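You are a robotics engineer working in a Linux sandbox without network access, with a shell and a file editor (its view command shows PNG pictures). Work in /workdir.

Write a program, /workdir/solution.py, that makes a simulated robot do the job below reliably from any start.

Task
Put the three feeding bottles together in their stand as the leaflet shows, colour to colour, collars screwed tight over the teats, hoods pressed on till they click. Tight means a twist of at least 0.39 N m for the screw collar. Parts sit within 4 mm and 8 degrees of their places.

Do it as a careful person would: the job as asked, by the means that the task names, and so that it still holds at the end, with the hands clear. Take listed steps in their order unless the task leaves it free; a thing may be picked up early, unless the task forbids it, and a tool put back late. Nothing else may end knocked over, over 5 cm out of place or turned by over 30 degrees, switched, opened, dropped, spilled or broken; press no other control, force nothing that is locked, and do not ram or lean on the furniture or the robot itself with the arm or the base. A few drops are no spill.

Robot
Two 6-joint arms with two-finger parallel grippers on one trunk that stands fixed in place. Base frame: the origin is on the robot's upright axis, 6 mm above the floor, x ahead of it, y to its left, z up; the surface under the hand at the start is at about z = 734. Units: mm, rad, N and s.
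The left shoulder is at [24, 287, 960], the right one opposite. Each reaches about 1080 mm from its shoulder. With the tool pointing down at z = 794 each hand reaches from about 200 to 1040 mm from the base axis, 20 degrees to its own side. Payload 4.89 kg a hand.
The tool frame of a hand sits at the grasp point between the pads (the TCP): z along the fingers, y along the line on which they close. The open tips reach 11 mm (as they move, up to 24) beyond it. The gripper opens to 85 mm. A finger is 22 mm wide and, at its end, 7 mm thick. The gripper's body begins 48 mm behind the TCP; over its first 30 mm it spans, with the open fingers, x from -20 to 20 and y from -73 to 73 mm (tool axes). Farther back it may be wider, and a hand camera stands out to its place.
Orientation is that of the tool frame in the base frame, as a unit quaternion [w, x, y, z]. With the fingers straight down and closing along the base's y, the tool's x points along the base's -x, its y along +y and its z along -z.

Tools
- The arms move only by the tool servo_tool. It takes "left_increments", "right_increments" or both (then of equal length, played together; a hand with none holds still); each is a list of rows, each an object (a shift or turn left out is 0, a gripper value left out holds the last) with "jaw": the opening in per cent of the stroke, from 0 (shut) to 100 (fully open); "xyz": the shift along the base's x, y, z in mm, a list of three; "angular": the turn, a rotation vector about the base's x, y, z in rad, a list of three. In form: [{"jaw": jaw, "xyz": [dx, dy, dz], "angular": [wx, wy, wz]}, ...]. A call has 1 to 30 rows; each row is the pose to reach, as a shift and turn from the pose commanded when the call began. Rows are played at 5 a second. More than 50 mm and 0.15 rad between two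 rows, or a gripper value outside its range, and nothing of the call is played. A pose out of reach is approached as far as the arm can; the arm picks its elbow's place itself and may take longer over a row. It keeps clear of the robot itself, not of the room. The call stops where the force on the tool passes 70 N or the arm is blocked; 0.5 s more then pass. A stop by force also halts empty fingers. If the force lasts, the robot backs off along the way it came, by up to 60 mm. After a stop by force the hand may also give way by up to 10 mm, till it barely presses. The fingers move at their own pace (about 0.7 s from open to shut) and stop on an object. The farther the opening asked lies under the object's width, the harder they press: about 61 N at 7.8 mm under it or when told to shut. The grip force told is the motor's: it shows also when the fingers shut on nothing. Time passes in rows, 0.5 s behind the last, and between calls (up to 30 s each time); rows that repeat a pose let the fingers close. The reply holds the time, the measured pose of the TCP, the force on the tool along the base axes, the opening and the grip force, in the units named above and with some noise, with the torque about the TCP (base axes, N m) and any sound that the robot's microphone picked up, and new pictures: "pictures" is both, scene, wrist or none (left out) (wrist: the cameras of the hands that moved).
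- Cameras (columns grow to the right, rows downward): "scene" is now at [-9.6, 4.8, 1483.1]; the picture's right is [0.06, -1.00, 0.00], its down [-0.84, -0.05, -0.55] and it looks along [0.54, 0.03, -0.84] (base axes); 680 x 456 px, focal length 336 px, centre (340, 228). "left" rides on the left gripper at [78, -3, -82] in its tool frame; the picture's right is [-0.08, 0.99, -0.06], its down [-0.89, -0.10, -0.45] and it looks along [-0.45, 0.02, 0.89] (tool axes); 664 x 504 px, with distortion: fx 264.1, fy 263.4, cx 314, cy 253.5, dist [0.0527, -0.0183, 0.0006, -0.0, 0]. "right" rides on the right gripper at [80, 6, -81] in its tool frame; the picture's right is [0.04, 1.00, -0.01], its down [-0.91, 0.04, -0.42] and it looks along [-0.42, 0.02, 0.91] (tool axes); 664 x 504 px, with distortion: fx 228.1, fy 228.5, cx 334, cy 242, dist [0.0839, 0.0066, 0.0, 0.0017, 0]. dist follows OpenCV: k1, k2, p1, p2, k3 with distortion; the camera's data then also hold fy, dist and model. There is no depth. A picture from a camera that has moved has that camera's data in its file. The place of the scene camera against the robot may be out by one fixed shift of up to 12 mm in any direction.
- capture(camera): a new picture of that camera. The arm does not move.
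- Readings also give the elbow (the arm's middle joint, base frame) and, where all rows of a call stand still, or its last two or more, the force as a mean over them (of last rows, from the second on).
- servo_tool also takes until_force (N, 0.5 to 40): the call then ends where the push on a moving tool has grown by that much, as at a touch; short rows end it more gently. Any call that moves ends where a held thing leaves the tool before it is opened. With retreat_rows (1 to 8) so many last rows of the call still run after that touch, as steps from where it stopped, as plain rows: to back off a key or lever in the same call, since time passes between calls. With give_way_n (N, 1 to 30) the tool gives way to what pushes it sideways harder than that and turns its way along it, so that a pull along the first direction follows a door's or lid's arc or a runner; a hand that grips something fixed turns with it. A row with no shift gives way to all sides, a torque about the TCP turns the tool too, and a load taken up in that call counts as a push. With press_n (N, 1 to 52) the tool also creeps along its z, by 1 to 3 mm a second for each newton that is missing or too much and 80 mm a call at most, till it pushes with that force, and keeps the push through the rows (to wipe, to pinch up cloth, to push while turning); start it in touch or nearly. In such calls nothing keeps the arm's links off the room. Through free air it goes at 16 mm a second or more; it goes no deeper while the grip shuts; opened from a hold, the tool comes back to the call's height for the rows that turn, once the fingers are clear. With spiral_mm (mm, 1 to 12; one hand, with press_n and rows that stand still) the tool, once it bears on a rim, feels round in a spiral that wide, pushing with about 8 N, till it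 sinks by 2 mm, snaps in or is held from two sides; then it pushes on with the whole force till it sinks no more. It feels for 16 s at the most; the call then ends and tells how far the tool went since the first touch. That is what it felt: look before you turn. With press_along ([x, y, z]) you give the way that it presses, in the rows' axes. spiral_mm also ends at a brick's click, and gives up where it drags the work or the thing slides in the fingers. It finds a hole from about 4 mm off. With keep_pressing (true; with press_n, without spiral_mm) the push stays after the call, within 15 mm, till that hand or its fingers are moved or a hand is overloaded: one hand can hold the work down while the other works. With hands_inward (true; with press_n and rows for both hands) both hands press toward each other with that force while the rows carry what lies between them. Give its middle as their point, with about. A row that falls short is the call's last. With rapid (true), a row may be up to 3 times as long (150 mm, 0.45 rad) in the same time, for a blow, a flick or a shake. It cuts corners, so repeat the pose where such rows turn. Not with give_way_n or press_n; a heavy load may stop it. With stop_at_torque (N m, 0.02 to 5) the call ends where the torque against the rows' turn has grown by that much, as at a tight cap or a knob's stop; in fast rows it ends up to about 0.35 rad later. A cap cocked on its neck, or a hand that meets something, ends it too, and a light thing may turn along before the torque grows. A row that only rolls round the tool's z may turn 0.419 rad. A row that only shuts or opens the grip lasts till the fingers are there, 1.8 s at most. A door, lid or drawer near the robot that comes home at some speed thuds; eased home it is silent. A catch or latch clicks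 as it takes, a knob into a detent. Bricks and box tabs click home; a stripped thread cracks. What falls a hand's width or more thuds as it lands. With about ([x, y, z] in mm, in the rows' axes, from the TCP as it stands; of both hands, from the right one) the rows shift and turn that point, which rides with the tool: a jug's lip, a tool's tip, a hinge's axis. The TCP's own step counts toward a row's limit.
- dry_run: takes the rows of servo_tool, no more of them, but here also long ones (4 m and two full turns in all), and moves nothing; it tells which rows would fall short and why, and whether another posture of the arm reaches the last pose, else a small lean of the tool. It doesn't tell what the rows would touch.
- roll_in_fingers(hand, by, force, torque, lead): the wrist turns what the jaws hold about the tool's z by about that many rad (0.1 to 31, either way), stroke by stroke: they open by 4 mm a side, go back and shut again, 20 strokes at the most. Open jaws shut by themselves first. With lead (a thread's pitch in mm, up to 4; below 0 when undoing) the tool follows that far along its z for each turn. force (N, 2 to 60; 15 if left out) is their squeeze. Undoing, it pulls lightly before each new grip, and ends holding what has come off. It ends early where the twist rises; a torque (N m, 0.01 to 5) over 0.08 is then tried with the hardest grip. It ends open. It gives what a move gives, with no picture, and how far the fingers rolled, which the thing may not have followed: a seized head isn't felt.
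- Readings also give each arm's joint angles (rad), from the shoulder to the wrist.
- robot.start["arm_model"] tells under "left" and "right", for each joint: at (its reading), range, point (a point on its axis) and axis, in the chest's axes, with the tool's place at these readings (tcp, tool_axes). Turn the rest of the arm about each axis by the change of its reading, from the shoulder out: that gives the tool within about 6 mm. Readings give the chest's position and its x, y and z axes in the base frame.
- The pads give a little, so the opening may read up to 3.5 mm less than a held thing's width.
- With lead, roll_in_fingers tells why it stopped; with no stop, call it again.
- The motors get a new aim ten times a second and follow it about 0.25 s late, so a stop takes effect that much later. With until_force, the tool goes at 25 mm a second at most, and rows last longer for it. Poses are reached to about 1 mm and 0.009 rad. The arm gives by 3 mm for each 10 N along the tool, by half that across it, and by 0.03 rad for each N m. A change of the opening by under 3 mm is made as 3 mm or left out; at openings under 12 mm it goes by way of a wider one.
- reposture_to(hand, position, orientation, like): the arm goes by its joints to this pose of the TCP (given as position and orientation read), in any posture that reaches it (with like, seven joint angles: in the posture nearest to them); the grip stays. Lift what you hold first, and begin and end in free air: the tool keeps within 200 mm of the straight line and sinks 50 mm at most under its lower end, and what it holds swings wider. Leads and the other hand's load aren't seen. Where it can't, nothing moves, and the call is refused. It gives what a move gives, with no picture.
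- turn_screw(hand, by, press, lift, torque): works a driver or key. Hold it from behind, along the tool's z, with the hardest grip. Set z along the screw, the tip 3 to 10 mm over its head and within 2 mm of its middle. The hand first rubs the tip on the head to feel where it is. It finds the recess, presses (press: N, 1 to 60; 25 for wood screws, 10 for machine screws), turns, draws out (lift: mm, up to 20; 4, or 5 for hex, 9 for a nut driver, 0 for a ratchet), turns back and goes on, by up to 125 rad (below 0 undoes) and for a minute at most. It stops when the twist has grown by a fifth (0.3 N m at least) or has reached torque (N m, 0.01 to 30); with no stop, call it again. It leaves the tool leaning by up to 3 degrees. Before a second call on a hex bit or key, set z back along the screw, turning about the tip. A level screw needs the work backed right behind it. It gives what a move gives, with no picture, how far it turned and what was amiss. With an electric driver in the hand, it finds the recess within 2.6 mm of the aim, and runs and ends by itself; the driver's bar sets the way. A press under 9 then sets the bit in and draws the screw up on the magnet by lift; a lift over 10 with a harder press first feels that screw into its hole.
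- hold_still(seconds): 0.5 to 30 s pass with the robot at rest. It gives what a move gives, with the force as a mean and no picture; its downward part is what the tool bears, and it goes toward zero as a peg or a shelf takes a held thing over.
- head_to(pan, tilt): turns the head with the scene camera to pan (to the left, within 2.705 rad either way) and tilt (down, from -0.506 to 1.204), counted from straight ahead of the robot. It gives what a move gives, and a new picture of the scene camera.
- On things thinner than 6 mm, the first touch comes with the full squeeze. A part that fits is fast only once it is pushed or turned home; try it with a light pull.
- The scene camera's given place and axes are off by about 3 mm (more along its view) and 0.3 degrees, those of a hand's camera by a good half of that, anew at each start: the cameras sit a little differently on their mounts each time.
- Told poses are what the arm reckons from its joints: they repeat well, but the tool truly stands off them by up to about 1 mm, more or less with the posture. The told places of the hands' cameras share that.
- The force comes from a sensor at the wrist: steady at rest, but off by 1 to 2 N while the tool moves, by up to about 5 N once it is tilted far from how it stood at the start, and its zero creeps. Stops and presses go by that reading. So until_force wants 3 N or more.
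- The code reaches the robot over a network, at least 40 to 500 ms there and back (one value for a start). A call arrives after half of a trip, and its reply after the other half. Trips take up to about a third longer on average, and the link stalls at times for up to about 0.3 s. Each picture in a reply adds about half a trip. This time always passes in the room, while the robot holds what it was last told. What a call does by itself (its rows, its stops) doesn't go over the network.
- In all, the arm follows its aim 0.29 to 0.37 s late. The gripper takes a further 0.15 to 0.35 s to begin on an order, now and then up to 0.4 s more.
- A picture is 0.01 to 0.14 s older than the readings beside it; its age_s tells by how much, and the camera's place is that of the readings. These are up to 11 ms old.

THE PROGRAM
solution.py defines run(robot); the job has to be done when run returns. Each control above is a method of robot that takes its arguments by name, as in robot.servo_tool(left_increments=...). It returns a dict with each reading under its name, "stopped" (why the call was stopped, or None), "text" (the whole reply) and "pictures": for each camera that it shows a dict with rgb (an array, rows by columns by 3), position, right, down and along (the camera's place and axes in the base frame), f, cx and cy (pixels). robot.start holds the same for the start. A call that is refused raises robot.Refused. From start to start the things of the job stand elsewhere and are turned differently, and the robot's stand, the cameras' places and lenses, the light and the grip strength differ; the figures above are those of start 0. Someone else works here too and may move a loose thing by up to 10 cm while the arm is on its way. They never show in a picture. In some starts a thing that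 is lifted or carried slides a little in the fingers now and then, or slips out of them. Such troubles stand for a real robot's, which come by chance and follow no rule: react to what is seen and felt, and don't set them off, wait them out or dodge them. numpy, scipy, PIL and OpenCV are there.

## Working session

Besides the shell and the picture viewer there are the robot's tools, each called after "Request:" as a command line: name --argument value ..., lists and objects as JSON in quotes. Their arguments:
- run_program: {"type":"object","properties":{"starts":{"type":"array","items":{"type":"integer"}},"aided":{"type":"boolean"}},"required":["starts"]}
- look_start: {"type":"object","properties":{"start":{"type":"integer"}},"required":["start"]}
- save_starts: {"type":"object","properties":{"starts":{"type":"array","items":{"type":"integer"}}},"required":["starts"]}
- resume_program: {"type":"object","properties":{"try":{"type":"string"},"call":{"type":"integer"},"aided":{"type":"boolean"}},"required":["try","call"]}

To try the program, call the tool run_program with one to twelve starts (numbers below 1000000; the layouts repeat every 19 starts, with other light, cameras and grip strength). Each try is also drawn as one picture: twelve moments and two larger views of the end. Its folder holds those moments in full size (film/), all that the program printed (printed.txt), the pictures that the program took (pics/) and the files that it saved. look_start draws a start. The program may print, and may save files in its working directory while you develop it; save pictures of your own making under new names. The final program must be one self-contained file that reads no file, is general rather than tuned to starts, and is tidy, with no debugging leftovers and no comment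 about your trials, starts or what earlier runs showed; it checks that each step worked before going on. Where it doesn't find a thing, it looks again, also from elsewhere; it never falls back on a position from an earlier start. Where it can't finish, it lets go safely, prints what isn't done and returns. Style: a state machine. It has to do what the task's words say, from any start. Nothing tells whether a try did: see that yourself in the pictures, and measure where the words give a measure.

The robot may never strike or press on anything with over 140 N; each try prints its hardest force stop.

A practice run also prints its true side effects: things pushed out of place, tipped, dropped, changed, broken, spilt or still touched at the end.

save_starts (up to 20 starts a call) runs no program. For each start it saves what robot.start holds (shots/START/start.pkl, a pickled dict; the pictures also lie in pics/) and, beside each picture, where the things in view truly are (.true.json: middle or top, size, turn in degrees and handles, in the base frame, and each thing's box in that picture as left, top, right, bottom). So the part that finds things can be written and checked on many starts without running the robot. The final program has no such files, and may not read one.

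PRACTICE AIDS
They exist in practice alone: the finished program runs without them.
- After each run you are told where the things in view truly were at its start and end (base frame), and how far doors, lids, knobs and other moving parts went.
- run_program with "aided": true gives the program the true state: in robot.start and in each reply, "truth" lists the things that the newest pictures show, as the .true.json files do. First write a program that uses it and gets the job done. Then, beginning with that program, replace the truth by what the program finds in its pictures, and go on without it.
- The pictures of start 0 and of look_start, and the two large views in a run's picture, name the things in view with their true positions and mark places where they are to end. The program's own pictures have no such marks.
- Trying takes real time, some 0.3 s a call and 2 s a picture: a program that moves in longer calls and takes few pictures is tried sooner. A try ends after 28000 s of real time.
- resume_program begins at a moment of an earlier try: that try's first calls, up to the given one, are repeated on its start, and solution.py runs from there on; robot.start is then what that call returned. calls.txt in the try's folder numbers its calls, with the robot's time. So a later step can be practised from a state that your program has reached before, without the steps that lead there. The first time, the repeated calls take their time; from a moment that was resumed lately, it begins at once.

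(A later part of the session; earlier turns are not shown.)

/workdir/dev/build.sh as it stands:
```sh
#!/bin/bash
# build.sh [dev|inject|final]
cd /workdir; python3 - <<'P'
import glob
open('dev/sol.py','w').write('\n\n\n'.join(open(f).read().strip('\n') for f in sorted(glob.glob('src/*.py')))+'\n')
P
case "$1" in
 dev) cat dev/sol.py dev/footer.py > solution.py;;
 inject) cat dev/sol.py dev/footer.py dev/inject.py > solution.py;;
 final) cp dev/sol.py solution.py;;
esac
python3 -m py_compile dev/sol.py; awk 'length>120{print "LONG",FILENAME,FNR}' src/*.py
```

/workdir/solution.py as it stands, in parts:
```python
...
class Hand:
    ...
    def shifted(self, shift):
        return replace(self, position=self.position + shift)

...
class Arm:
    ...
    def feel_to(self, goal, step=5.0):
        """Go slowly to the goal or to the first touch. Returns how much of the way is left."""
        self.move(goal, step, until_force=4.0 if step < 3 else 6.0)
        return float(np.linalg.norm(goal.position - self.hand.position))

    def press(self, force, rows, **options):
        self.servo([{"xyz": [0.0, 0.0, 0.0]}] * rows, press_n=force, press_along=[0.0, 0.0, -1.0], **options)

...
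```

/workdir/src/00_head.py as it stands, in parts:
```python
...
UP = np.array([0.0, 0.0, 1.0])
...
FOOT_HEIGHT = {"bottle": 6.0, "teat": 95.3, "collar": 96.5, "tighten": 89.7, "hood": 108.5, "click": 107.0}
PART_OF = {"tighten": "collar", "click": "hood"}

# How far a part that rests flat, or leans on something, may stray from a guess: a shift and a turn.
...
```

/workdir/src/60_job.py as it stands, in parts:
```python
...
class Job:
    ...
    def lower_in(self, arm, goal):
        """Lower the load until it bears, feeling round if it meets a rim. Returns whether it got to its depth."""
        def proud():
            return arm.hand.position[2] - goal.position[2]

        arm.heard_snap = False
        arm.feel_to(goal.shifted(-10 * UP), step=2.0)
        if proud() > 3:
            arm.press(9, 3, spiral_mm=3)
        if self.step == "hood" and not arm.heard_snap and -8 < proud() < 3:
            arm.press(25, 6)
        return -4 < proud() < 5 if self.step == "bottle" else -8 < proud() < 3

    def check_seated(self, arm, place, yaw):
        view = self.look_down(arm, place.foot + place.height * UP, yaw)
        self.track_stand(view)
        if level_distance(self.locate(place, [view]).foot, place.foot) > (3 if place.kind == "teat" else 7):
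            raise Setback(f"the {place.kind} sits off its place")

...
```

```bash
cd /workdir && cat src/20_view.py src/25_stand.py src/27_leaflet.py
```

```text
# ---------------------------------------------------------------- pictures

class View:
    """A picture with its camera's model, and with the hand that the camera rides on, if any."""

    def __init__(self, picture, hand=None, mount_error=np.zeros(6)):
        self.hand = hand
        self.told_position = np.array(picture["position"], float)
        self.told_axes = np.array([picture[k] for k in ("right", "down", "along")], float)
        self.position, self.axes = self.mounted(mount_error)
        self.focal = np.array([picture["f"], picture.get("fy", picture["f"])], float)
        self.centre = np.array([picture["cx"], picture["cy"]], float)
        self.distortion = np.array(picture.get("dist", np.zeros(5)), float)
        rgb = cv2.GaussianBlur(np.asarray(picture["rgb"], np.float32), (0, 0), 0.7)
        red, green, blue = cv2.split(rgb / self.grey_of(rgb))
        self.size = np.array(red.shape[::-1])
        self.light = (red + green + blue) / 3
        self.chroma = (red - (green + blue) / 2, (green - blue) * np.float32(0.866))
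        self.channels = {"light": self.light, "dark": -self.light}
        self.tints = {}

    @staticmethod
    def grey_of(rgb):
        """The colour cast, taken from the commonest of the dull colours."""
        pixels = rgb[::4, ::4].reshape(-1, 3)
        level = pixels.mean(axis=1)
        usable = (level > 35) & (pixels.max(axis=1) < 245)
        if not usable.any():
            return np.ones(3, np.float32)
        casts = pixels[usable] / level[usable, None]
        grey = np.median(casts, axis=0)
        for _ in range(4):
            spread = np.abs(casts - grey).sum(axis=1)
            grey = np.median(casts[spread <= np.quantile(spread, 0.6)], axis=0)
        return grey

    def mounted(self, error):
        """The camera's place and axes, given a shift and a turn in its own axes."""
        return (self.told_position + error[:3] @ self.told_axes,
                Rotation.from_rotvec(error[3:]).as_matrix().T @ self.told_axes)

    def project(self, points, mount_error=None):
        position, axes = (self.position, self.axes) if mount_error is None else self.mounted(mount_error)
        local = (points - position) @ axes.T
        depth = np.maximum(local[..., 2], 0.45 * np.hypot(local[..., 0], local[..., 1]) + 1e-6)
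        x, y = local[..., 0] / depth, local[..., 1] / depth
        k1, k2, p1, p2, k3 = self.distortion
        r2 = x * x + y * y
        gain = np.where(depth > local[..., 2], 2.0, 1 + r2 * (k1 + r2 * (k2 + r2 * k3)))
        bent = np.stack([x * gain + 2 * p1 * x * y + p2 * (r2 + 2 * x * x),
                         y * gain + 2 * p2 * x * y + p1 * (r2 + 2 * y * y)], axis=-1)
        return bent * self.focal + self.centre

    def on_level(self, pixel, z):
        """The point at height z that shows at this pixel."""
        plain = ((np.asarray(pixel, float) - self.centre) / self.focal).reshape(1, 1, 2)
        ray = np.append(cv2.undistortPoints(plain, np.eye(3), self.distortion), 1.0) @ self.axes
        return self.position + ray * (z - self.position[2]) / min(ray[2], -1e-3)

    def shows(self, pixels, margin=2.0):
        return ((pixels >= margin) & (pixels <= self.size - 1 - margin)).all(axis=-1)

    def hides(self, points):
        """Which of the points lie behind the camera's own gripper."""
        hidden = np.zeros(points.shape[:-1], bool)
        if self.hand is not None:
            eye, local = self.hand.to_local(self.position), self.hand.to_local(points)
            for x in (19.0, 11.0, 4.0, -4.0, -11.0):
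                share = (eye[0] - x) / np.maximum(eye[0] - local[..., 0], 1e-6)
                _, y, z = np.moveaxis(eye + share[..., None] * (local - eye), -1, 0)
                out, back = np.abs(y) - self.hand.gap / 2, finger_reach(self.hand.gap) - z
                finger = (back > (-2 if x < 12 else 32)) & (out > -1.5) & (out < 10 + 0.55 * back)
                hidden |= (share < 1) & (finger | (z < -50) & (out < 35))
        return hidden

    def sees(self, points):
        return self.shows(self.project(points)) & ~self.hides(points)

    def pixels_per_mm(self, point):
        return self.focal[0] / max((point - self.position) @ self.axes[2], 20.0)

    def channel(self, name):
        """Brightness, darkness, or the strength of one of the hues."""
        if name not in self.channels:
            c, s = np.float32(heading(np.radians(HUES[name]))[:2])
            a, b = self.chroma
            self.channels[name] = np.maximum(a * c + b * s - np.abs(b * c - a * s), -4)
        return self.channels[name]

    def tint(self, colour):
        """From 0 to 1, how plainly each pixel has this colour and no other."""
        if colour not in self.tints:
            strength = self.channel(colour)
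            strongest = strength >= np.max([self.channel(other) for other in HUES], axis=0)
            full = 0.45 if colour == "amber" else 0.22
            self.tints[colour] = np.clip(1.25 * strength * strongest / (self.light + 15) / full - 0.25, 0, 1)
        return self.tints[colour]

    def blobs(self, colour, z):
        """The middle pixels of the patches of this colour that could be a part at height z."""
        _, _, stats, middles = cv2.connectedComponentsWithStats(np.uint8(self.tint(colour) > 0.45))
        return [middle for middle, area in zip(middles[1:], stats[1:, cv2.CC_STAT_AREA])
                if area > 15 and 60 < area / self.pixels_per_mm(self.on_level(middle, z)) ** 2 < 12000]

    def sample(self, image, pixels, outside=0.0):
        pixels = np.asarray(pixels, np.float32)
        grid = pixels.reshape(len(pixels), -1, 2)
        values = cv2.remap(image, grid, None, cv2.INTER_LINEAR, borderValue=float(outside))
        return values.reshape(pixels.shape[:-1])

    def find_edges(self, channel, pixels, normals, reach):
        """Along each normal, how far off the channel falls most steeply, and how steeply.

        The edge of a hue counts only where that hue shows plainly just inside it.
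        """
        steps = np.arange(-np.ceil(reach) - 1.5, np.ceil(reach) + 1.6, 0.5)
        lines = pixels[:, None] + steps[:, None] * normals[:, None]
        aside = normals[:, None, ::-1] * [1, -1]
        profile = sum(self.sample(self.channel(channel), lines + k * aside) for k in (-1, 0, 1)) / 3
        fall, steps = (profile[:, :-4] - profile[:, 4:]) / 2, steps[2:-2]
        before, middle, after = fall[:, :-2], fall[:, 1:-1], fall[:, 2:]
        peaks = np.where((middle >= before) & (middle > after), middle, 0.0)
        best = np.argmax(peaks * (1 - 0.5 * (steps[1:-1] / steps[-1]) ** 2), axis=1)
        before, middle, after = (v[np.arange(len(best)), best] for v in (before, peaks, after))
        shift = np.clip(0.25 * (after - before) / np.maximum(2 * middle - before - after, 1e-3), -0.25, 0.25)
        offsets, valid = steps[best + 1] + shift, self.shows(lines[:, 0]) & self.shows(lines[:, -1])
        if channel in HUES:
            valid &= self.sample(self.tint(channel), pixels + (offsets[:, None] - 1.5) * normals) > 0.22
        return offsets, np.where(valid, middle, 0.0)


def correlate(image, pattern, window):
    """The normalised correlation with a pattern, within its window, at each place in an image."""
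    image, window = np.float32(image), np.float32(window)
    pattern = np.float32(window * (pattern - (pattern * window).sum() / window.sum()))
    match, total, squares = (cv2.matchTemplate(a, b, cv2.TM_CCORR)
                             for a, b in ((image, pattern), (image, window), (image ** 2, window)))
    variance = squares - total ** 2 / window.sum() + 0.01 * window.sum()
    return match / np.sqrt(variance * (pattern ** 2).sum() + 1e-6)


@dataclass
class Outline:
    """Edge points of a model, in its own frame, across which a channel falls off outwards."""
    channel: str
    points: np.ndarray
    tangents: np.ndarray
    outwards: np.ndarray
    steepness: float


def fit_outlines(model, views, start, spread, reaches):
    """Move a model's parameters until its outlines lie on the edges in the pictures.

    spread tells how far each parameter may stray from start (0 holds it), and reaches how
    many pixels away edges are sought in each round. Blur may swell or shrink the outlines
    by about the model's HALO, in pixels. Returns the parameters and the share of the
    outlines in view that ended on an edge.
    """
    values, spread = np.array(start, float), np.asarray(spread, float)
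    free = np.flatnonzero(spread)
    share = 0.0
    for reach in reaches:
        slopes, offsets, weights, in_view = [], [], [], 0
        for view in views:
            for line in model.outlines(values, view):
                if len(line.points) == 0:
                    continue
                pixels = model.project(values, view, line.points)
                along = model.project(values, view, line.points + 0.1 * line.tangents) - pixels
                out = model.project(values, view, line.points + 0.1 * line.outwards) - pixels
                normals = unit(along[:, ::-1] * [1, -1])
                normals *= np.sign((normals * out).sum(axis=1, keepdims=True))
                offset, steepness = view.find_edges(line.channel, pixels, normals, reach)
                nudged = [model.project(values + 1e-3 * spread * (np.arange(len(values)) == k), view, line.points)
                          for k in free]
                slopes.append(np.stack([((moved - pixels) * normals).sum(axis=1) / 1e-3 for moved in nudged], axis=1))
                offsets.append(offset)
                weights.append(np.clip(steepness / line.steepness - 0.5, 0.0, 1.0))
                in_view += view.shows(pixels, reach + 4).sum()
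        if in_view < 8:
            return values, 0.0
        offsets, weights = np.concatenate(offsets), np.concatenate(weights)
        slopes = np.column_stack([np.vstack(slopes), np.full(len(offsets), model.HALO)])
        strayed = np.append((values - start)[free] / spread[free], 0.0)
        step = np.zeros(len(strayed))
        for width in np.geomspace(reach, max(reach / 4, 0.5), 5):
            robust = weights / (1 + ((offsets - slopes @ step) / width) ** 2) ** 2
            step = np.linalg.solve((slopes.T * robust) @ slopes + np.eye(len(step)),
                                   (slopes.T * robust) @ offsets - strayed)
        values[free] += step[:-1] * spread[free]
        share = ((weights > 0.1) & (np.abs(offsets - slopes @ step) < 1.0)).sum() / in_view
    return values, min(float(share), 1.0)


# ---------------------------------------------------------------- the stand

@dataclass
class Stand:
    """The stand's pose: the middle of its foot, which lies on the table, its turn and its scale."""
    foot: np.ndarray
    yaw: float
    scale: float

    @classmethod
    def of(cls, values):
        return cls(np.array(values[:3]), values[3], values[4])

    def values(self):
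        return np.array([*self.foot, self.yaw, self.scale])

    def axes(self):
        return np.array([heading(self.yaw), heading(self.yaw + np.pi / 2), UP])

    def to_base(self, local):
        return self.foot + self.scale * np.asarray(local) @ self.axes()

    def to_local(self, points):
        return (points - self.foot) @ self.axes().T / self.scale

    def well(self, colour, height=0.0):
        return self.to_base([WELL_X[colour], WELL_Y, height])

    def under(self, point):
        return self.distance(at_height(point, self.foot[2])) < 5

    def distance(self, points):
        """How far the points are from the stand's block."""
        local = self.to_local(points)
        beyond = np.concatenate([np.abs(local[..., :2]) - STAND_HALF, local[..., 2:] - STAND_HEIGHT], axis=-1)
        return self.scale * box_distance(beyond)


class StandModel:
    """The stand's edges, dots and empty wells. Parameters: those of Stand, then perhaps a camera's mount error."""
    HALO = 0.0

    def __init__(self, filled=()):
        self.rings = [self.ring(colour, x, DOT_Y, DOT_RADIUS, 16, 4.0) for colour, x in WELL_X.items()]
        self.rings += [self.ring("dark", x, WELL_Y, WELL_RADIUS, 37, 6.0)
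                       for colour, x in WELL_X.items() if colour not in filled]

    @staticmethod
    def ring(channel, x, y, radius, count, steepness):
        out = heading(np.arange(count) * 2 * np.pi / count)
        return Outline(channel, [x, y, STAND_HEIGHT] + radius * out, np.cross(UP, out), out, steepness)

    def outlines(self, values, view):
        stand, lines = Stand.of(values), list(self.rings)
        for k, sign in product((0, 1), (1, -1)):
            out, along = sign * np.eye(3)[k], np.eye(3)[1 - k]
            height = STAND_HEIGHT if stand.to_local(view.position) @ out < STAND_HALF[k] else 0.0
            steps = np.arange(4 - STAND_HALF[1 - k], STAND_HALF[1 - k] - 3, 6.0)[:, None]
            points = STAND_HALF[k] * out + steps * along + height * UP
            lines.append(Outline("light", points[~view.hides(stand.to_base(points))], along, out, 8.0))
        return lines

    @staticmethod
    def project(values, view, points):
        return view.project(Stand.of(values).to_base(points), values[5:] if len(values) > 5 else None)


def level_grid(middle, half, cell):
    """Points in a level rectangle: rows run along y, columns along x."""
    x, y = np.meshgrid(np.arange(-half[0], half[0] + 1, cell), np.arange(-half[1], half[1] + 1, cell))
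    return middle + np.stack([x, y, np.zeros_like(x)], axis=-1)


def usual_light(view, grid):
    """The median brightness of a view over a grid of points."""
    pixels = view.project(grid)
    return np.median(np.append(view.sample(view.light, pixels)[view.shows(pixels)], 1.0))


def stand_guesses(view, middle, half, scales=(0.92, 1.0, 1.08)):
    """Rough poses of the stand within a rectangle on the table, the likeliest first."""
    cell, border = 4.0, 176.0
    grid = level_grid(middle + STAND_HEIGHT * UP, np.add(half, border), cell)
    table = usual_light(view, level_grid(middle, half, 20.0))
    plan = np.log(np.clip(view.sample(view.light, view.project(grid), table) / table, 0.9, 3.0))
    patch = level_grid(np.zeros(3), (border, border), cell)
    guesses = []
    for scale, yaw in product(scales, np.arange(0, np.pi, np.pi / 36)):
        local = Stand(np.zeros(3), yaw, scale).to_local(patch)
        outside = (np.abs(local[..., :2]) - STAND_HALF).max(axis=-1)
        in_well = np.min([np.hypot(local[..., 0] - x, local[..., 1]) for x in WELL_X.values()], axis=0) < WELL_RADIUS
        match = correlate(plan, (outside < 0) - 0.6 * in_well, outside < 22)
        row, column = np.unravel_index(match.argmax(), match.shape)
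        foot = at_height(grid[row + len(patch) // 2, column + len(patch) // 2], middle[2])
        guesses.append((float(match.max()), Stand(foot, yaw, scale)))
    distinct = []
    for match, stand in sorted(guesses, key=lambda guess: -guess[0]):
        if match > 0.4 and all(level_distance(stand.foot, other.foot) > 120 for other in distinct):
            distinct.append(stand)
    return distinct


def match_stand(view, guess, spread, filled=()):
    """The stand's pose in a close view, tried both ways round, and the share of it that fits."""
    fits = [fit_outlines(StandModel(filled), [view], replace(guess, yaw=guess.yaw + turn).values(), spread,
                         (12, 8, 5, 3, 2)) for turn in (0.0, np.pi)]
    values, share = max(fits, key=lambda fit: fit[1])
    return Stand.of(values), share


def triangulate_stand(views, guess):
    """The stand's pose from a view from above, with its height from a second view."""
    eye = views[0].position
    guesses = stand_guesses(views[0], guess.foot, (120, 120))
    stand, _ = match_stand(views[0], guesses[0] if guesses else guess, [20, 20, 0, 0.2, 0.1])
    fits = [fit_outlines(StandModel(), views[:2], [*eye + k * (stand.foot - eye), stand.yaw, k * stand.scale],
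                         [5, 5, 5, 0.05, 0.03], (6, 3)) for k in np.linspace(0.88, 1.12, 13)]
    return Stand.of(max(fits, key=lambda fit: fit[1])[0])


@dataclass
class Leaflet:
    """The card that leans back on the table: the middle of its front edge, the way it leans, and half its width."""
    foot: np.ndarray
    yaw: float
    half_width: float
    DEPTH, HEIGHT, LEAN = 230.0, 300.0, 0.5

    def to_local(self, points):
        return (points - self.foot) @ np.array([heading(self.yaw), heading(self.yaw + np.pi / 2), UP]).T

    def distance(self, points):
        back, aside, up = np.moveaxis(self.to_local(points), -1, 0)
        before = up * np.sin(self.LEAN) - back * np.cos(self.LEAN)
        profile = np.max([before, back - self.DEPTH, up - self.HEIGHT], axis=0)
        return box_distance(np.stack([profile, np.abs(aside) - self.half_width], axis=-1)) - 5


def find_leaflet(view, stand):
    """The leaflet, found by its bright front edge and corners against the table, or None."""
    cell, half = 6.0, np.array([222.0, 300.0])
    grid = level_grid(stand.foot + (200, 0, 0), half + (210, 360), cell)
    patch = level_grid(np.zeros(3), half, cell)
    table = usual_light(view, level_grid(stand.foot, (250, 400), 20.0))
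    plan = np.log(np.clip(view.sample(view.light, view.project(grid), table) / table, 1.0, 2.0))
    plan[stand.distance(grid) < 25] = 0.0
    best, leaflet = 0.5, None
    for half_width, yaw in product(np.arange(170, 241, 10.0), np.radians(np.arange(-36, 37, 3))):
        back, aside, _ = np.moveaxis(Leaflet(np.zeros(3), yaw, half_width).to_local(patch), -1, 0)
        beyond = np.abs(aside) - half_width
        match = correlate(plan, (back > 0) & (beyond < 0), (np.abs(back - 10) < 50) & (beyond < 50))
        if match.max() > best:
            row, column = np.unravel_index(match.argmax(), match.shape)
            foot = grid[row + patch.shape[0] // 2, column + patch.shape[1] // 2]
            best, leaflet = match.max(), Leaflet(foot, yaw, half_width)
    return leaflet
```

```bash
cd /workdir && cat src/30_shape.py src/35_part.py; cat dev/footer.py
```

```text
# ---------------------------------------------------------------- the parts

class Shape:
    """A body of revolution at scale 1.

    Its corners are (radius, height) pairs that run outwards along the foot, up the outside
    and back in. bands lists the faces that have the part's colour, if not all do.
    """

    def __init__(self, corners, bands=None):
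        self.corners = np.array(corners, float)
        self.radius, self.height = self.corners.max(axis=0)
        self.faces = np.diff(self.corners, axis=0)
        self.normals = unit(self.faces[:, ::-1] * [1, -1])
        self.levels = (self.normals * self.corners[:-1]).sum(axis=1)
        self.bands = np.arange(len(self.faces)) if bands is None else np.array(bands)
        rims = [(radius * out + height * UP, np.cross(UP, out)) for radius, height in self.corners[1:] if radius > 0
                for out in heading(np.linspace(0, 2 * np.pi, 8 + int(2 * radius), endpoint=False))]
        self.rims = np.array(rims)

    def face_seen(self, eye, points):
        """The face that the ray from the eye through each point meets first, or -1."""
        rays = unit(points - eye)[:, None, :]
        across, up = self.normals.T
        rest = self.levels - up * eye[2]
        square, mixed = (rays[..., :2] ** 2).sum(axis=-1), rays[..., :2] @ eye[:2]
        a = across ** 2 * square - (up * rays[..., 2]) ** 2 + 1e-12
        b = across ** 2 * mixed + up * rays[..., 2] * rest
        c = across ** 2 * (eye[:2] @ eye[:2]) - rest ** 2
        root = np.sqrt(np.maximum(b * b - a * c, 0))
        depth = np.stack([(-b - root) / a, (-b + root) / a])
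        r = np.sqrt(np.abs(square * depth ** 2 + 2 * mixed * depth + eye[:2] @ eye[:2])) - self.corners[:-1, 0]
        z = eye[2] + depth * rays[..., 2] - self.corners[:-1, 1]
        along = (r * self.faces[:, 0] + z * self.faces[:, 1]) / (self.faces ** 2).sum(axis=1)
        met = (depth > 0) & (np.abs(r * across + z * up) < 0.01) & (np.abs(along - 0.5) <= 0.5)
        depth = np.where(met, depth, np.inf).min(axis=0)
        return np.where(met.any(axis=(0, 2)), depth.argmin(axis=1), -1)

    def coloured(self, eye, points):
        return np.isin(self.face_seen(eye, points), self.bands)

    def edges(self, eye, width):
        """Points, tangents and outward normals where the colour ends, for at least this width on both sides."""
        candidates = [self.rims]
        for corner, face, (across, up), level in zip(self.corners, self.faces, self.normals, self.levels):
            grazing = (level - up * eye[2]) / (across * np.hypot(eye[0], eye[1]) + 1e-9)
            if abs(grazing) < 1:
                steps = corner + np.linspace(0, 1, 2 + int(np.linalg.norm(face) / 2.5))[1:-1, None] * face
                for out in heading(np.arctan2(eye[1], eye[0]) + np.arccos(grazing) * np.array([1, -1])):
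                    points = steps @ [out, UP]
                    candidates.append(np.stack(np.broadcast_arrays(points, unit(face @ [out, UP])), axis=1))
        points, tangents = np.concatenate(candidates).transpose(1, 0, 2)
        normals = unit(np.cross(tangents, points - eye))
        for step in (0.03, width):
            side = 1.0 * self.coloured(eye, points - step * normals) - self.coloured(eye, points + step * normals)
            points, tangents, normals = (v[side != 0] for v in (points, tangents, normals * side[:, None]))
        return points, tangents, normals


SHAPES = {
    "bottle": Shape([(0, 0), (27.0, 0), (27.3, 4.5), (27.2, 15.0), (27.3, 67.4), (27.5, 70.0), (23.1, 75.5),
                     (21.1, 78.0), (20.5, 95.0), (0, 95.0)], bands=(2, 4, 5)),
    "teat": Shape([(0, 0), (16.0, 0), (16.0, 5.6), (20.3, 5.6), (20.4, 8.3), (14.0, 8.3), (14.0, 21.0),
                   (6.4, 29.8), (4.8, 37.0), (6.0, 41.6), (3.5, 46.3), (0, 46.3)]),
    "collar": Shape([(22.0, 0), (27.0, 0), (27.1, 16.9), (23.1, 16.9), (23.1, 21.6), (21.6, 23.3), (18.6, 23.0),
                     (15.2, 15.5), (22.0, 15.0), (22.0, 0)]),
    "hood": Shape([(0, 0), (26.4, 0), (26.5, 30.0), (23.7, 39.8), (13.5, 46.4), (0, 46.4)]),
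}


@dataclass(eq=False)
class Part:
    """A part and its pose: the middle of its foot, and its axis from the foot to the top."""
    kind: str
    colour: str
    scale: float
    foot: np.ndarray
    axis: np.ndarray = field(default_factory=UP.copy)

    @property
    def shape(self):
        return SHAPES[self.kind]

    @property
    def radius(self):
        return self.scale * self.shape.radius

    @property
    def height(self):
        return self.scale * self.shape.height

    @property
    def middle(self):
        return self.foot + self.axis * self.height / 2

    @property
    def tilt(self):
        return float(np.arccos(np.clip(self.axis[2], -1, 1)))

    def extent(self, sign):
        """The height of its highest (1) or lowest (-1) point."""
        reach = self.shape.corners @ [np.sin(self.tilt), sign * self.axis[2]]
        return self.foot[2] + sign * self.scale * reach.max()

    def resting(self, place, axis=UP):
        """The same part with its middle over a place, lying on that place's level."""
        turned = replace(self, foot=place - axis * self.height / 2, axis=axis)
        return replace(turned, foot=turned.foot + (place[2] - turned.extent(-1)) * UP)

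    def settled(self, level):
        """The same part once it is let go on a level: upright if it leans but little, else lying."""
        tilts = np.radians(RESTING_TILTS[self.kind])
        tilt = 0.0 if self.tilt < 0.6 else tilts[np.abs(tilts - self.tilt).argmin()]
        axis = np.cos(tilt) * UP + np.sin(tilt) * unit(self.axis * [1, 1, 0])
        return self.resting(at_height(self.middle, level), axis)

    def axes(self):
        side = unit(np.cross(self.axis, np.eye(3)[np.abs(self.axis).argmin()]))
        return np.array([side, np.cross(self.axis, side), self.axis])

    def to_local(self, points):
        return (points - self.foot) @ self.axes().T / self.scale

    def distance(self, points):
        """How far the points are from the cylinder round the part."""
        along = (points - self.middle) @ self.axis
        across = np.sqrt(np.abs(((points - self.middle) ** 2).sum(axis=-1) - along ** 2))
        return box_distance(np.stack([across - self.radius, np.abs(along) - self.height / 2], axis=-1))

    def spheres(self):
        """Small spheres along the rims of that cylinder."""
        ring = (self.radius - 5) * heading(np.arange(8) * np.pi / 4) @ self.axes()
        centres = np.vstack([self.foot + height * self.axis + ring for height in (5, self.height - 5)])
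        return np.column_stack([centres, np.full(len(centres), 6.0)])


class PartModel:
    """A part's coloured outline. Parameters: a shift, and a turn about the pivot, in the given axes.

    squash is the share of its width, along the second of these axes, that a grip leaves it.
    Edges within core of its axis are left out, as where a teat fills a collar.
    """
    HALO = 0.7

    def __init__(self, part, axes=np.eye(3), pivot=None, squash=1.0, core=0.0):
        self.part, self.axes, self.core = part, axes, core
        self.pivot = part.middle if pivot is None else pivot
        self.squash = axes.T @ np.diag([1.0, squash, 1.0]) @ axes

    def turn(self, values):
        return Rotation.from_rotvec(values[3:] @ self.axes).as_matrix()

    def moved(self, values, points):
        return (points - self.pivot) @ self.squash @ self.turn(values).T + self.pivot + values[:3] @ self.axes

    def posed(self, values):
        return replace(self.part, foot=self.moved(values, self.part.foot), axis=self.turn(values) @ self.part.axis)

    def outlines(self, values, view):
        part, own = self.part, self.part.axes()
        eye = (view.position - self.pivot - values[:3] @ self.axes) @ self.turn(values) @ np.linalg.inv(self.squash)
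        width = min(2.5 / view.pixels_per_mm(part.middle), 4.0)
        points, tangents, outwards = part.shape.edges(part.to_local(eye + self.pivot), width)
        seen = np.hypot(points[:, 0], points[:, 1]) >= self.core
        points = part.foot + part.scale * points @ own
        seen &= ~view.hides(self.moved(values, points))
        return [Outline(part.colour, points[seen], tangents[seen] @ own, outwards[seen] @ own, 2.0)]

    def project(self, values, view, points):
        return view.project(self.moved(values, points))

    def fit(self, views, spread, reaches=(6, 4, 2, 2)):
        """The part as the pictures show it, and the share of its outline that fits."""
        values, share = fit_outlines(self, views, np.zeros(6), spread, reaches)
        return self.posed(values), share


def fit_upright(part, views, rise=0.0):
    """A part in the stand as the pictures show it, and the share of its outline that fits."""
    return PartModel(part, core=20.0 * (part.kind == "collar")).fit(views, (4, 4, rise, 0, 0, 0), (8, 5, 3, 2))


def compare(part, view, slack=0.0):
    """How like the picture the part is, at the best place within slack on its level, and the part there."""
    cell = 2.5
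    sight = unit(part.middle - view.position)
    across = unit(np.cross(sight, view.axes[1]))
    own, more = int((np.hypot(part.radius, part.height / 2) + 8) / cell), int(slack / cell)
    steps = cell * np.arange(-own - more, own + more + 1)
    grid = part.middle + np.stack(np.meshgrid(steps, steps), axis=-1) @ [across, np.cross(sight, across)]
    inner = grid[more:len(grid) - more, more:len(grid) - more]
    faces = part.shape.face_seen(part.to_local(view.position), part.to_local(inner).reshape(-1, 3))
    faces = faces.reshape(inner.shape[:2])
    seen = view.sees(inner)
    if seen[faces >= 0].sum() <= 0.7 * (faces >= 0).sum():
        return None, part
    window = cv2.dilate(np.uint8(faces >= 0), cv2.getStructuringElement(cv2.MORPH_ELLIPSE, (9, 9))) * seen
    pattern = cv2.GaussianBlur(np.float32(np.isin(faces, part.shape.bands)), (0, 0), 0.6)
    tint = cv2.GaussianBlur(view.sample(view.tint(part.colour), view.project(grid)), (0, 0), 0.5)
    match = correlate(tint, pattern, window)
    row, column = np.unravel_index(match.argmax(), match.shape)
    middle = view.on_level(view.project(grid[row + own, column + own]), part.middle[2])
    return float(match.max()), replace(part, foot=part.foot + middle - part.middle)


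def likeness(part, views):
    """How like the part is in the views that show it. The worst third may have it covered, and is left out."""
    scores = [compare(part, view)[0] for view in views if view.sees(part.middle)]
    scores = sorted(score for score in scores if score is not None)
    return float(np.mean(scores[len(scores) // 3:])) if len(scores) > 1 else 0.85 * sum(scores)


def resting_axes(kind):
    """The ways in which a part can lie, upright first, as one list of axes for each tilt."""
    return [[np.cos(tilt) * UP + np.sin(tilt) * heading(yaw)
             for yaw in np.linspace(0, 2 * np.pi, 12 if np.sin(tilt) > 0.1 else 1, endpoint=False)]
            for tilt in np.radians(RESTING_TILTS[kind])]


def poses_at(part, view, pixel, stand):
    """Rough poses of a part that could show at this pixel: the best for each height and tilt."""
    for height, axes in product(RESTING_HEIGHTS, resting_axes(part.kind)):
        level, tries = stand.foot[2] + stand.scale * height, []
        for axis in axes:
            middle = view.on_level(pixel, part.resting(level * UP, axis).middle[2])
            if height == 0 or stand.under(middle):
                tries.append(compare(part.resting(at_height(middle, level), axis), view, part.height / 2.5))
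        score, guess = max(tries, key=lambda one: one[0] or 0, default=(0, None))
        if (score or 0) > 0.55:
            yield guess


def sightings(wanted, views, stand, fitted):
    """Parts like the wanted ones, other than the fitted ones, with their likeness, the likeliest first."""
    table = stand.foot[2]
    blobs = [(view, colour, pixel) for view in views for colour in HUES
             if any(part.colour == colour for part in wanted) for pixel in view.blobs(colour, table + 25)]
    blobs.sort(key=lambda blob: abs(level_distance(blob[0].on_level(blob[2], table), blob[0].position) - 120))
    found = []
    for view, colour, pixel in blobs:
        ray = np.linspace(view.on_level(pixel, table), view.on_level(pixel, table + 160), 40)
        sure = [part for score, part in found if score > 0.87]
        met = [part for part in sure + fitted if part.colour == colour and part.distance(ray).min() < 2]
        if not on_table(ray[0]) or any(part in sure for part in met):
            continue
        kinds = {part.kind for part in wanted if part.colour == colour} - {part.kind for part in met}
        for kind in sorted(kinds):
            for guess in poses_at(Part(kind, colour, stand.scale, ray[0]), view, pixel, stand):
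                showing = [other for other in views if other.sees(guess.middle)]
                guess, _ = PartModel(guess).fit(showing, LEANING if stand.under(guess.middle) else RESTING, (6, 3, 2))
                found.append((likeness(guess, showing), guess))
    return sorted((one for one in found if one[0] > 0.6), key=first, reverse=True)


def find_parts(wanted, views, stand, fitted):
    """The likeliest sighting of each wanted part, no two of them in one place, and whether all are sure."""
    missing, parts, least = [(part.kind, part.colour) for part in wanted], [], 1.0
    for score, part in sightings(wanted, views, stand, fitted):
        if (part.kind, part.colour) in missing and all(other.distance(part.middle) > 5 for other in parts):
            missing.remove((part.kind, part.colour))
            parts, least = parts + [part], score
    return parts, not missing and least > 0.8


def closest_pose(rough, views, stand):
    """The pose that fits close views of a part best, however it lies, or None if the last view doesn't bear it out."""
    guesses = [part for _, part in sightings([rough], views, stand, [])]
    fits = []
    for guess in [rough] + [part for part in guesses if level_distance(part.middle, rough.middle) < 35][:6]:
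        resting, share = PartModel(guess).fit(views, RESTING, (8, 4, 2, 2))
        fits.append((share + 0.1, resting))
        leaning, share = PartModel(resting).fit(views, LEANING, (8, 6, 4, 2, 2))
        fits.append((share, leaning))
    share, part = max(fits, key=first)
    if part.tilt < 0.1:
        part = replace(part, foot=part.middle - part.height / 2 * UP, axis=UP)
    return part if share > 0.5 and PartModel(part).fit(views[-1:], RESTING, (2,))[1] > 0.35 else None


# ======== dev footer: logging only ========
import pickle as _pk, time as _tm, traceback as _tb
np.set_printoptions(precision=1, suppress=True, linewidth=220)
_LOG = open('log.txt', 'w'); _G = {'n': 0, 'truth': None, 't': 0, 'rec': []}
_NAME = {'bottle': 'feeding bottle', 'teat': 'latex teat', 'collar': 'screw collar', 'hood': 'teat hood'}
def _log(*a): print(_G['n'], 't%.0f' % _G['t'], *a, file=_LOG, flush=True)
def _err(part):
    T = [t for t in _G['truth'] or [] if t['name'] == _NAME[part.kind]]
    if not T: return ''
    t = min(T, key=lambda t: np.linalg.norm(t['centre'] - part.middle))
    return 'ERR %s truetilt %s' % (part.middle - t['centre'], t['tilt'])
def _ps(p): return 'None' if p is None else '%s %s %s tilt %.1f %s' % (p.colour, p.kind, p.middle, np.degrees(p.tilt), _err(p))
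def _rel():
    T = _G['truth'] or []
    return [(c['centre'][:2], (c['yaw'] - b['yaw']) % 360) for c in T for b in T if c['name'] == 'screw collar' and b['name'] == 'feeding bottle' and level_distance(c['centre'], b['centre']) < 8]
class _Proxy:
    def __init__(s, r): s.r = r; s.start = r.start; s.Refused = r.Refused; s.hook = None
    def __getattr__(s, name):
        def call(**k):
            if s.hook:
                r = s.hook(name, k)
                if r is not None: return r
            _G['n'] += 1
            try: r = getattr(s.r, name)(**k)
            except s.Refused as e: _log('  REFUSED', name, e); raise
            _G['t'] = r.get('time', _G['t'])
            if r.get('pictures') and r.get('truth') is not None: _G['truth'] = r['truth']
            _G['rec'].append((name, k, {**r, 'pictures': {c: {a: b for a, b in p.items() if a != 'rgb'} for c, p in (r.get('pictures') or {}).items()}}))
            ex = [l[:110] for l in r['text'].split('\n') if not l.startswith(('time', 'left_', 'right_', 'chest', 'head pan', 'truth')) and 'joints allow' not in l]
            ex = ['TOUCH' if 'changed by as much' in l else l for l in ex]
            h = 'left' if 'left_increments' in k else 'right'
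            o = {a: b for a, b in k.items() if 'increments' not in a and a != 'press_along'}; rows = k.get(h + '_increments', [])
            if name == 'servo_tool': _log('   .', h[0], len(rows), 'jaw' * ('jaw' in rows[0]), o or '', np.array(r[h + '_position']), 'F', np.array(r[h + '_contact_force']), 'Tz', r[h + '_torque'][2], 'g', r[h + '_finger_gap'], r[h + '_gripper_force'], 'j7', r[h + '_joint angles'][6], *ex)
            else: _log('   .', name, *ex)
            return r
        return call
def _wrap(owner, name, after):
    f = owner[name] if isinstance(owner, dict) else owner.__dict__[name]
    static = isinstance(f, staticmethod); g = f.__func__ if static else f
    def w(*a, **k):
        r = g(*a, **k); after(r, *a); return r
    if isinstance(owner, dict): owner[name] = w
    else: setattr(owner, name, staticmethod(w) if static else w)
def _state(name):
    f = getattr(Job, name)
    def w(self):
        if name != 'choose': _log('==', name.upper(), self.step, self.colour, self.arm.side)
        try: return f(self)
        except Setback as e: _log('!! SETBACK', e); raise
    w.__name__ = name; setattr(Job, name, w)
for _s in State: _state(_s.name.lower())
_wrap(globals(), 'fit_outlines', lambda r, *a: _G.update(share=round(r[1], 2)))
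_wrap(Job, 'calibrate', lambda r, s, arm, *a: _log('calib', arm.side, _G['share'], s.bench.stand.foot, '%.3f' % s.bench.stand.scale, arm.mount_error[:3], [(t['centre'], t['foot_top_z'], round(t['size'][0] / 280, 3)) for t in _G['truth'] or [] if 'stand' in t['name']]))
_wrap(globals(), 'find_parts', lambda r, w, views, *a: [_log('found', _ps(p), '%.2f' % likeness(p, views)) for p in r[0]] + [_log('found', len(r[0]), 'of', len(w), r[1])])
_wrap(globals(), 'closest_pose', lambda r, p, views, *a: _log('pose', _ps(r), r and '%.2f' % PartModel(r).fit(views, [.01] * 6, (2,))[1]))
_wrap(globals(), 'seen_in_hand', lambda r, l, v: _log('inhand', r and (r.foot - l.foot, 'pitch %.1f' % np.degrees(upright_pitch(r)), _err(carried(r, v.hand)), '%.2f' % fit_in_hand(r, v, 0.0, (2,))[0])))
_wrap(globals(), 'has_slid', lambda r, l, v: _log('slid', r, _G['share'], _err(carried(l, v.hand))))
_wrap(Job, 'locate', lambda r, p, *a: _log('locate', _ps(r), 'shift', r.foot - p.foot, _G['share']))
_wrap(Job, 'close_on', lambda r, s, arm, p: _log('gripped', 'pitch %.0f' % np.degrees(arm.hand.pitch), arm.hand.gap, arm.load.foot, arm.load.axis))
_wrap(Job, 'track_stand', lambda r, s, v: _log('stand', s.bench.stand.foot, _G['share']))
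_wrap(Job, 'lower_in', lambda r, s, arm, goal: _log('lowered', r, arm.hand.position - goal.position, 'snap' * arm.heard_snap))
_wrap(Job, 'screw', lambda r, *a: _log('TWIST %.2f' % r))
_wrap(Job, 'progress_seen', lambda r, s, c, *a: _log('progress', c, s.bench.progress[c], '->', r[0], r[1] and (r[1].foot - s.bench.stand.well(c))[:2]))
_wrap(Job, 'plan_screwing', lambda p, s: _log('plan', p and (p.holder.side, np.degrees([p.hold.yaw, p.hold.pitch, p.yaw]), p.stroke)))
_wrap(Job, 'nip_up', lambda r, arm, rest: (arm.look() if _G['truth'] else 0, _log('nip %.2f' % r, _rel())))
_wrap(Job, 'measure_collar', lambda r, *a: _log('relyaw', _rel()))
def run(robot):
    p = _Proxy(robot); t0 = _tm.process_time(); _G['truth'] = robot.start.get('truth')
    try:
        job = Job(p)
        if '_inject' in globals(): p.hook = _inject(job, p)
        job.run()
    except Exception:
        _log(_tb.format_exc()); print(_tb.format_exc()[-600:])
    finally:
        _log('cpu', round(_tm.process_time() - t0), 'TRUTH', [(t['name'][-6:], t['centre'], t['tilt'], t['foot_top_z']) for t in _G['truth'] or []])
        _pk.dump({a.side: a.mount_error for a in job.arms}, open('job.pkl', 'wb'))
        _pk.dump(({k: v for k, v in robot.start.items() if k != 'pictures'}, _G['rec']), open('rec.pkl', 'wb'))
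```

```bash
cd /workdir && python3 - <<'P'
p='src/00_head.py'; s=open(p).read()
old='''PART_OF = {"tighten": "collar", "click": "hood"}
'''
new=old+'''
# How far a lowered part may seem to stand over its place: less than a rim would hold it up by.
MOST_PROUD = {"bottle": 8.0, "teat": 3.5, "collar": 4.5, "hood": 3.5}
'''
assert s.count(old)==1; open(p,'w').write(s.replace(old,new))
p='src/60_job.py'; s=open(p).read()
old=s[s.index('        arm.heard_snap = False\n        arm.feel_to(goal.shifted(-10 * UP), step=2.0)\n        if proud() > 3:'):s.index('    def check_seated')]
new='''        def down():
            return -8.5 < proud() < MOST_PROUD[self.step]

        arm.heard_snap = False
        arm.feel_to(goal.shifted(-10 * UP), step=2.0)
        if proud() >= MOST_PROUD[self.step]:
            arm.press(9, 3, spiral_mm=3)
        if self.step == "hood" and down() and not arm.heard_snap:
            arm.press(25, 6)
        return down()

'''
open(p,'w').write(s.replace(old,new))
P
sed -n '/def lower_in/,/def check_seated/p' src/60_job.py; bash dev/build.sh dev; python3 -m py_compile solution.py && echo ok; df -h /workdir | tail -1; du -sh runs
```

```text
    def lower_in(self, arm, goal):
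        """Lower the load until it bears, feeling round if it meets a rim. Returns whether it got to its depth."""
        def proud():
            return arm.hand.position[2] - goal.position[2]

        def down():
            return -8.5 < proud() < MOST_PROUD[self.step]

        arm.heard_snap = False
        arm.feel_to(goal.shifted(-10 * UP), step=2.0)
        if proud() >= MOST_PROUD[self.step]:
            arm.press(9, 3, spiral_mm=3)
        if self.step == "hood" and down() and not arm.heard_snap:
            arm.press(25, 6)
        return down()

    def check_seated(self, arm, place, yaw):
ok
/dev/vda        252G  4.5G   77G   6% /
2.5G	runs
```

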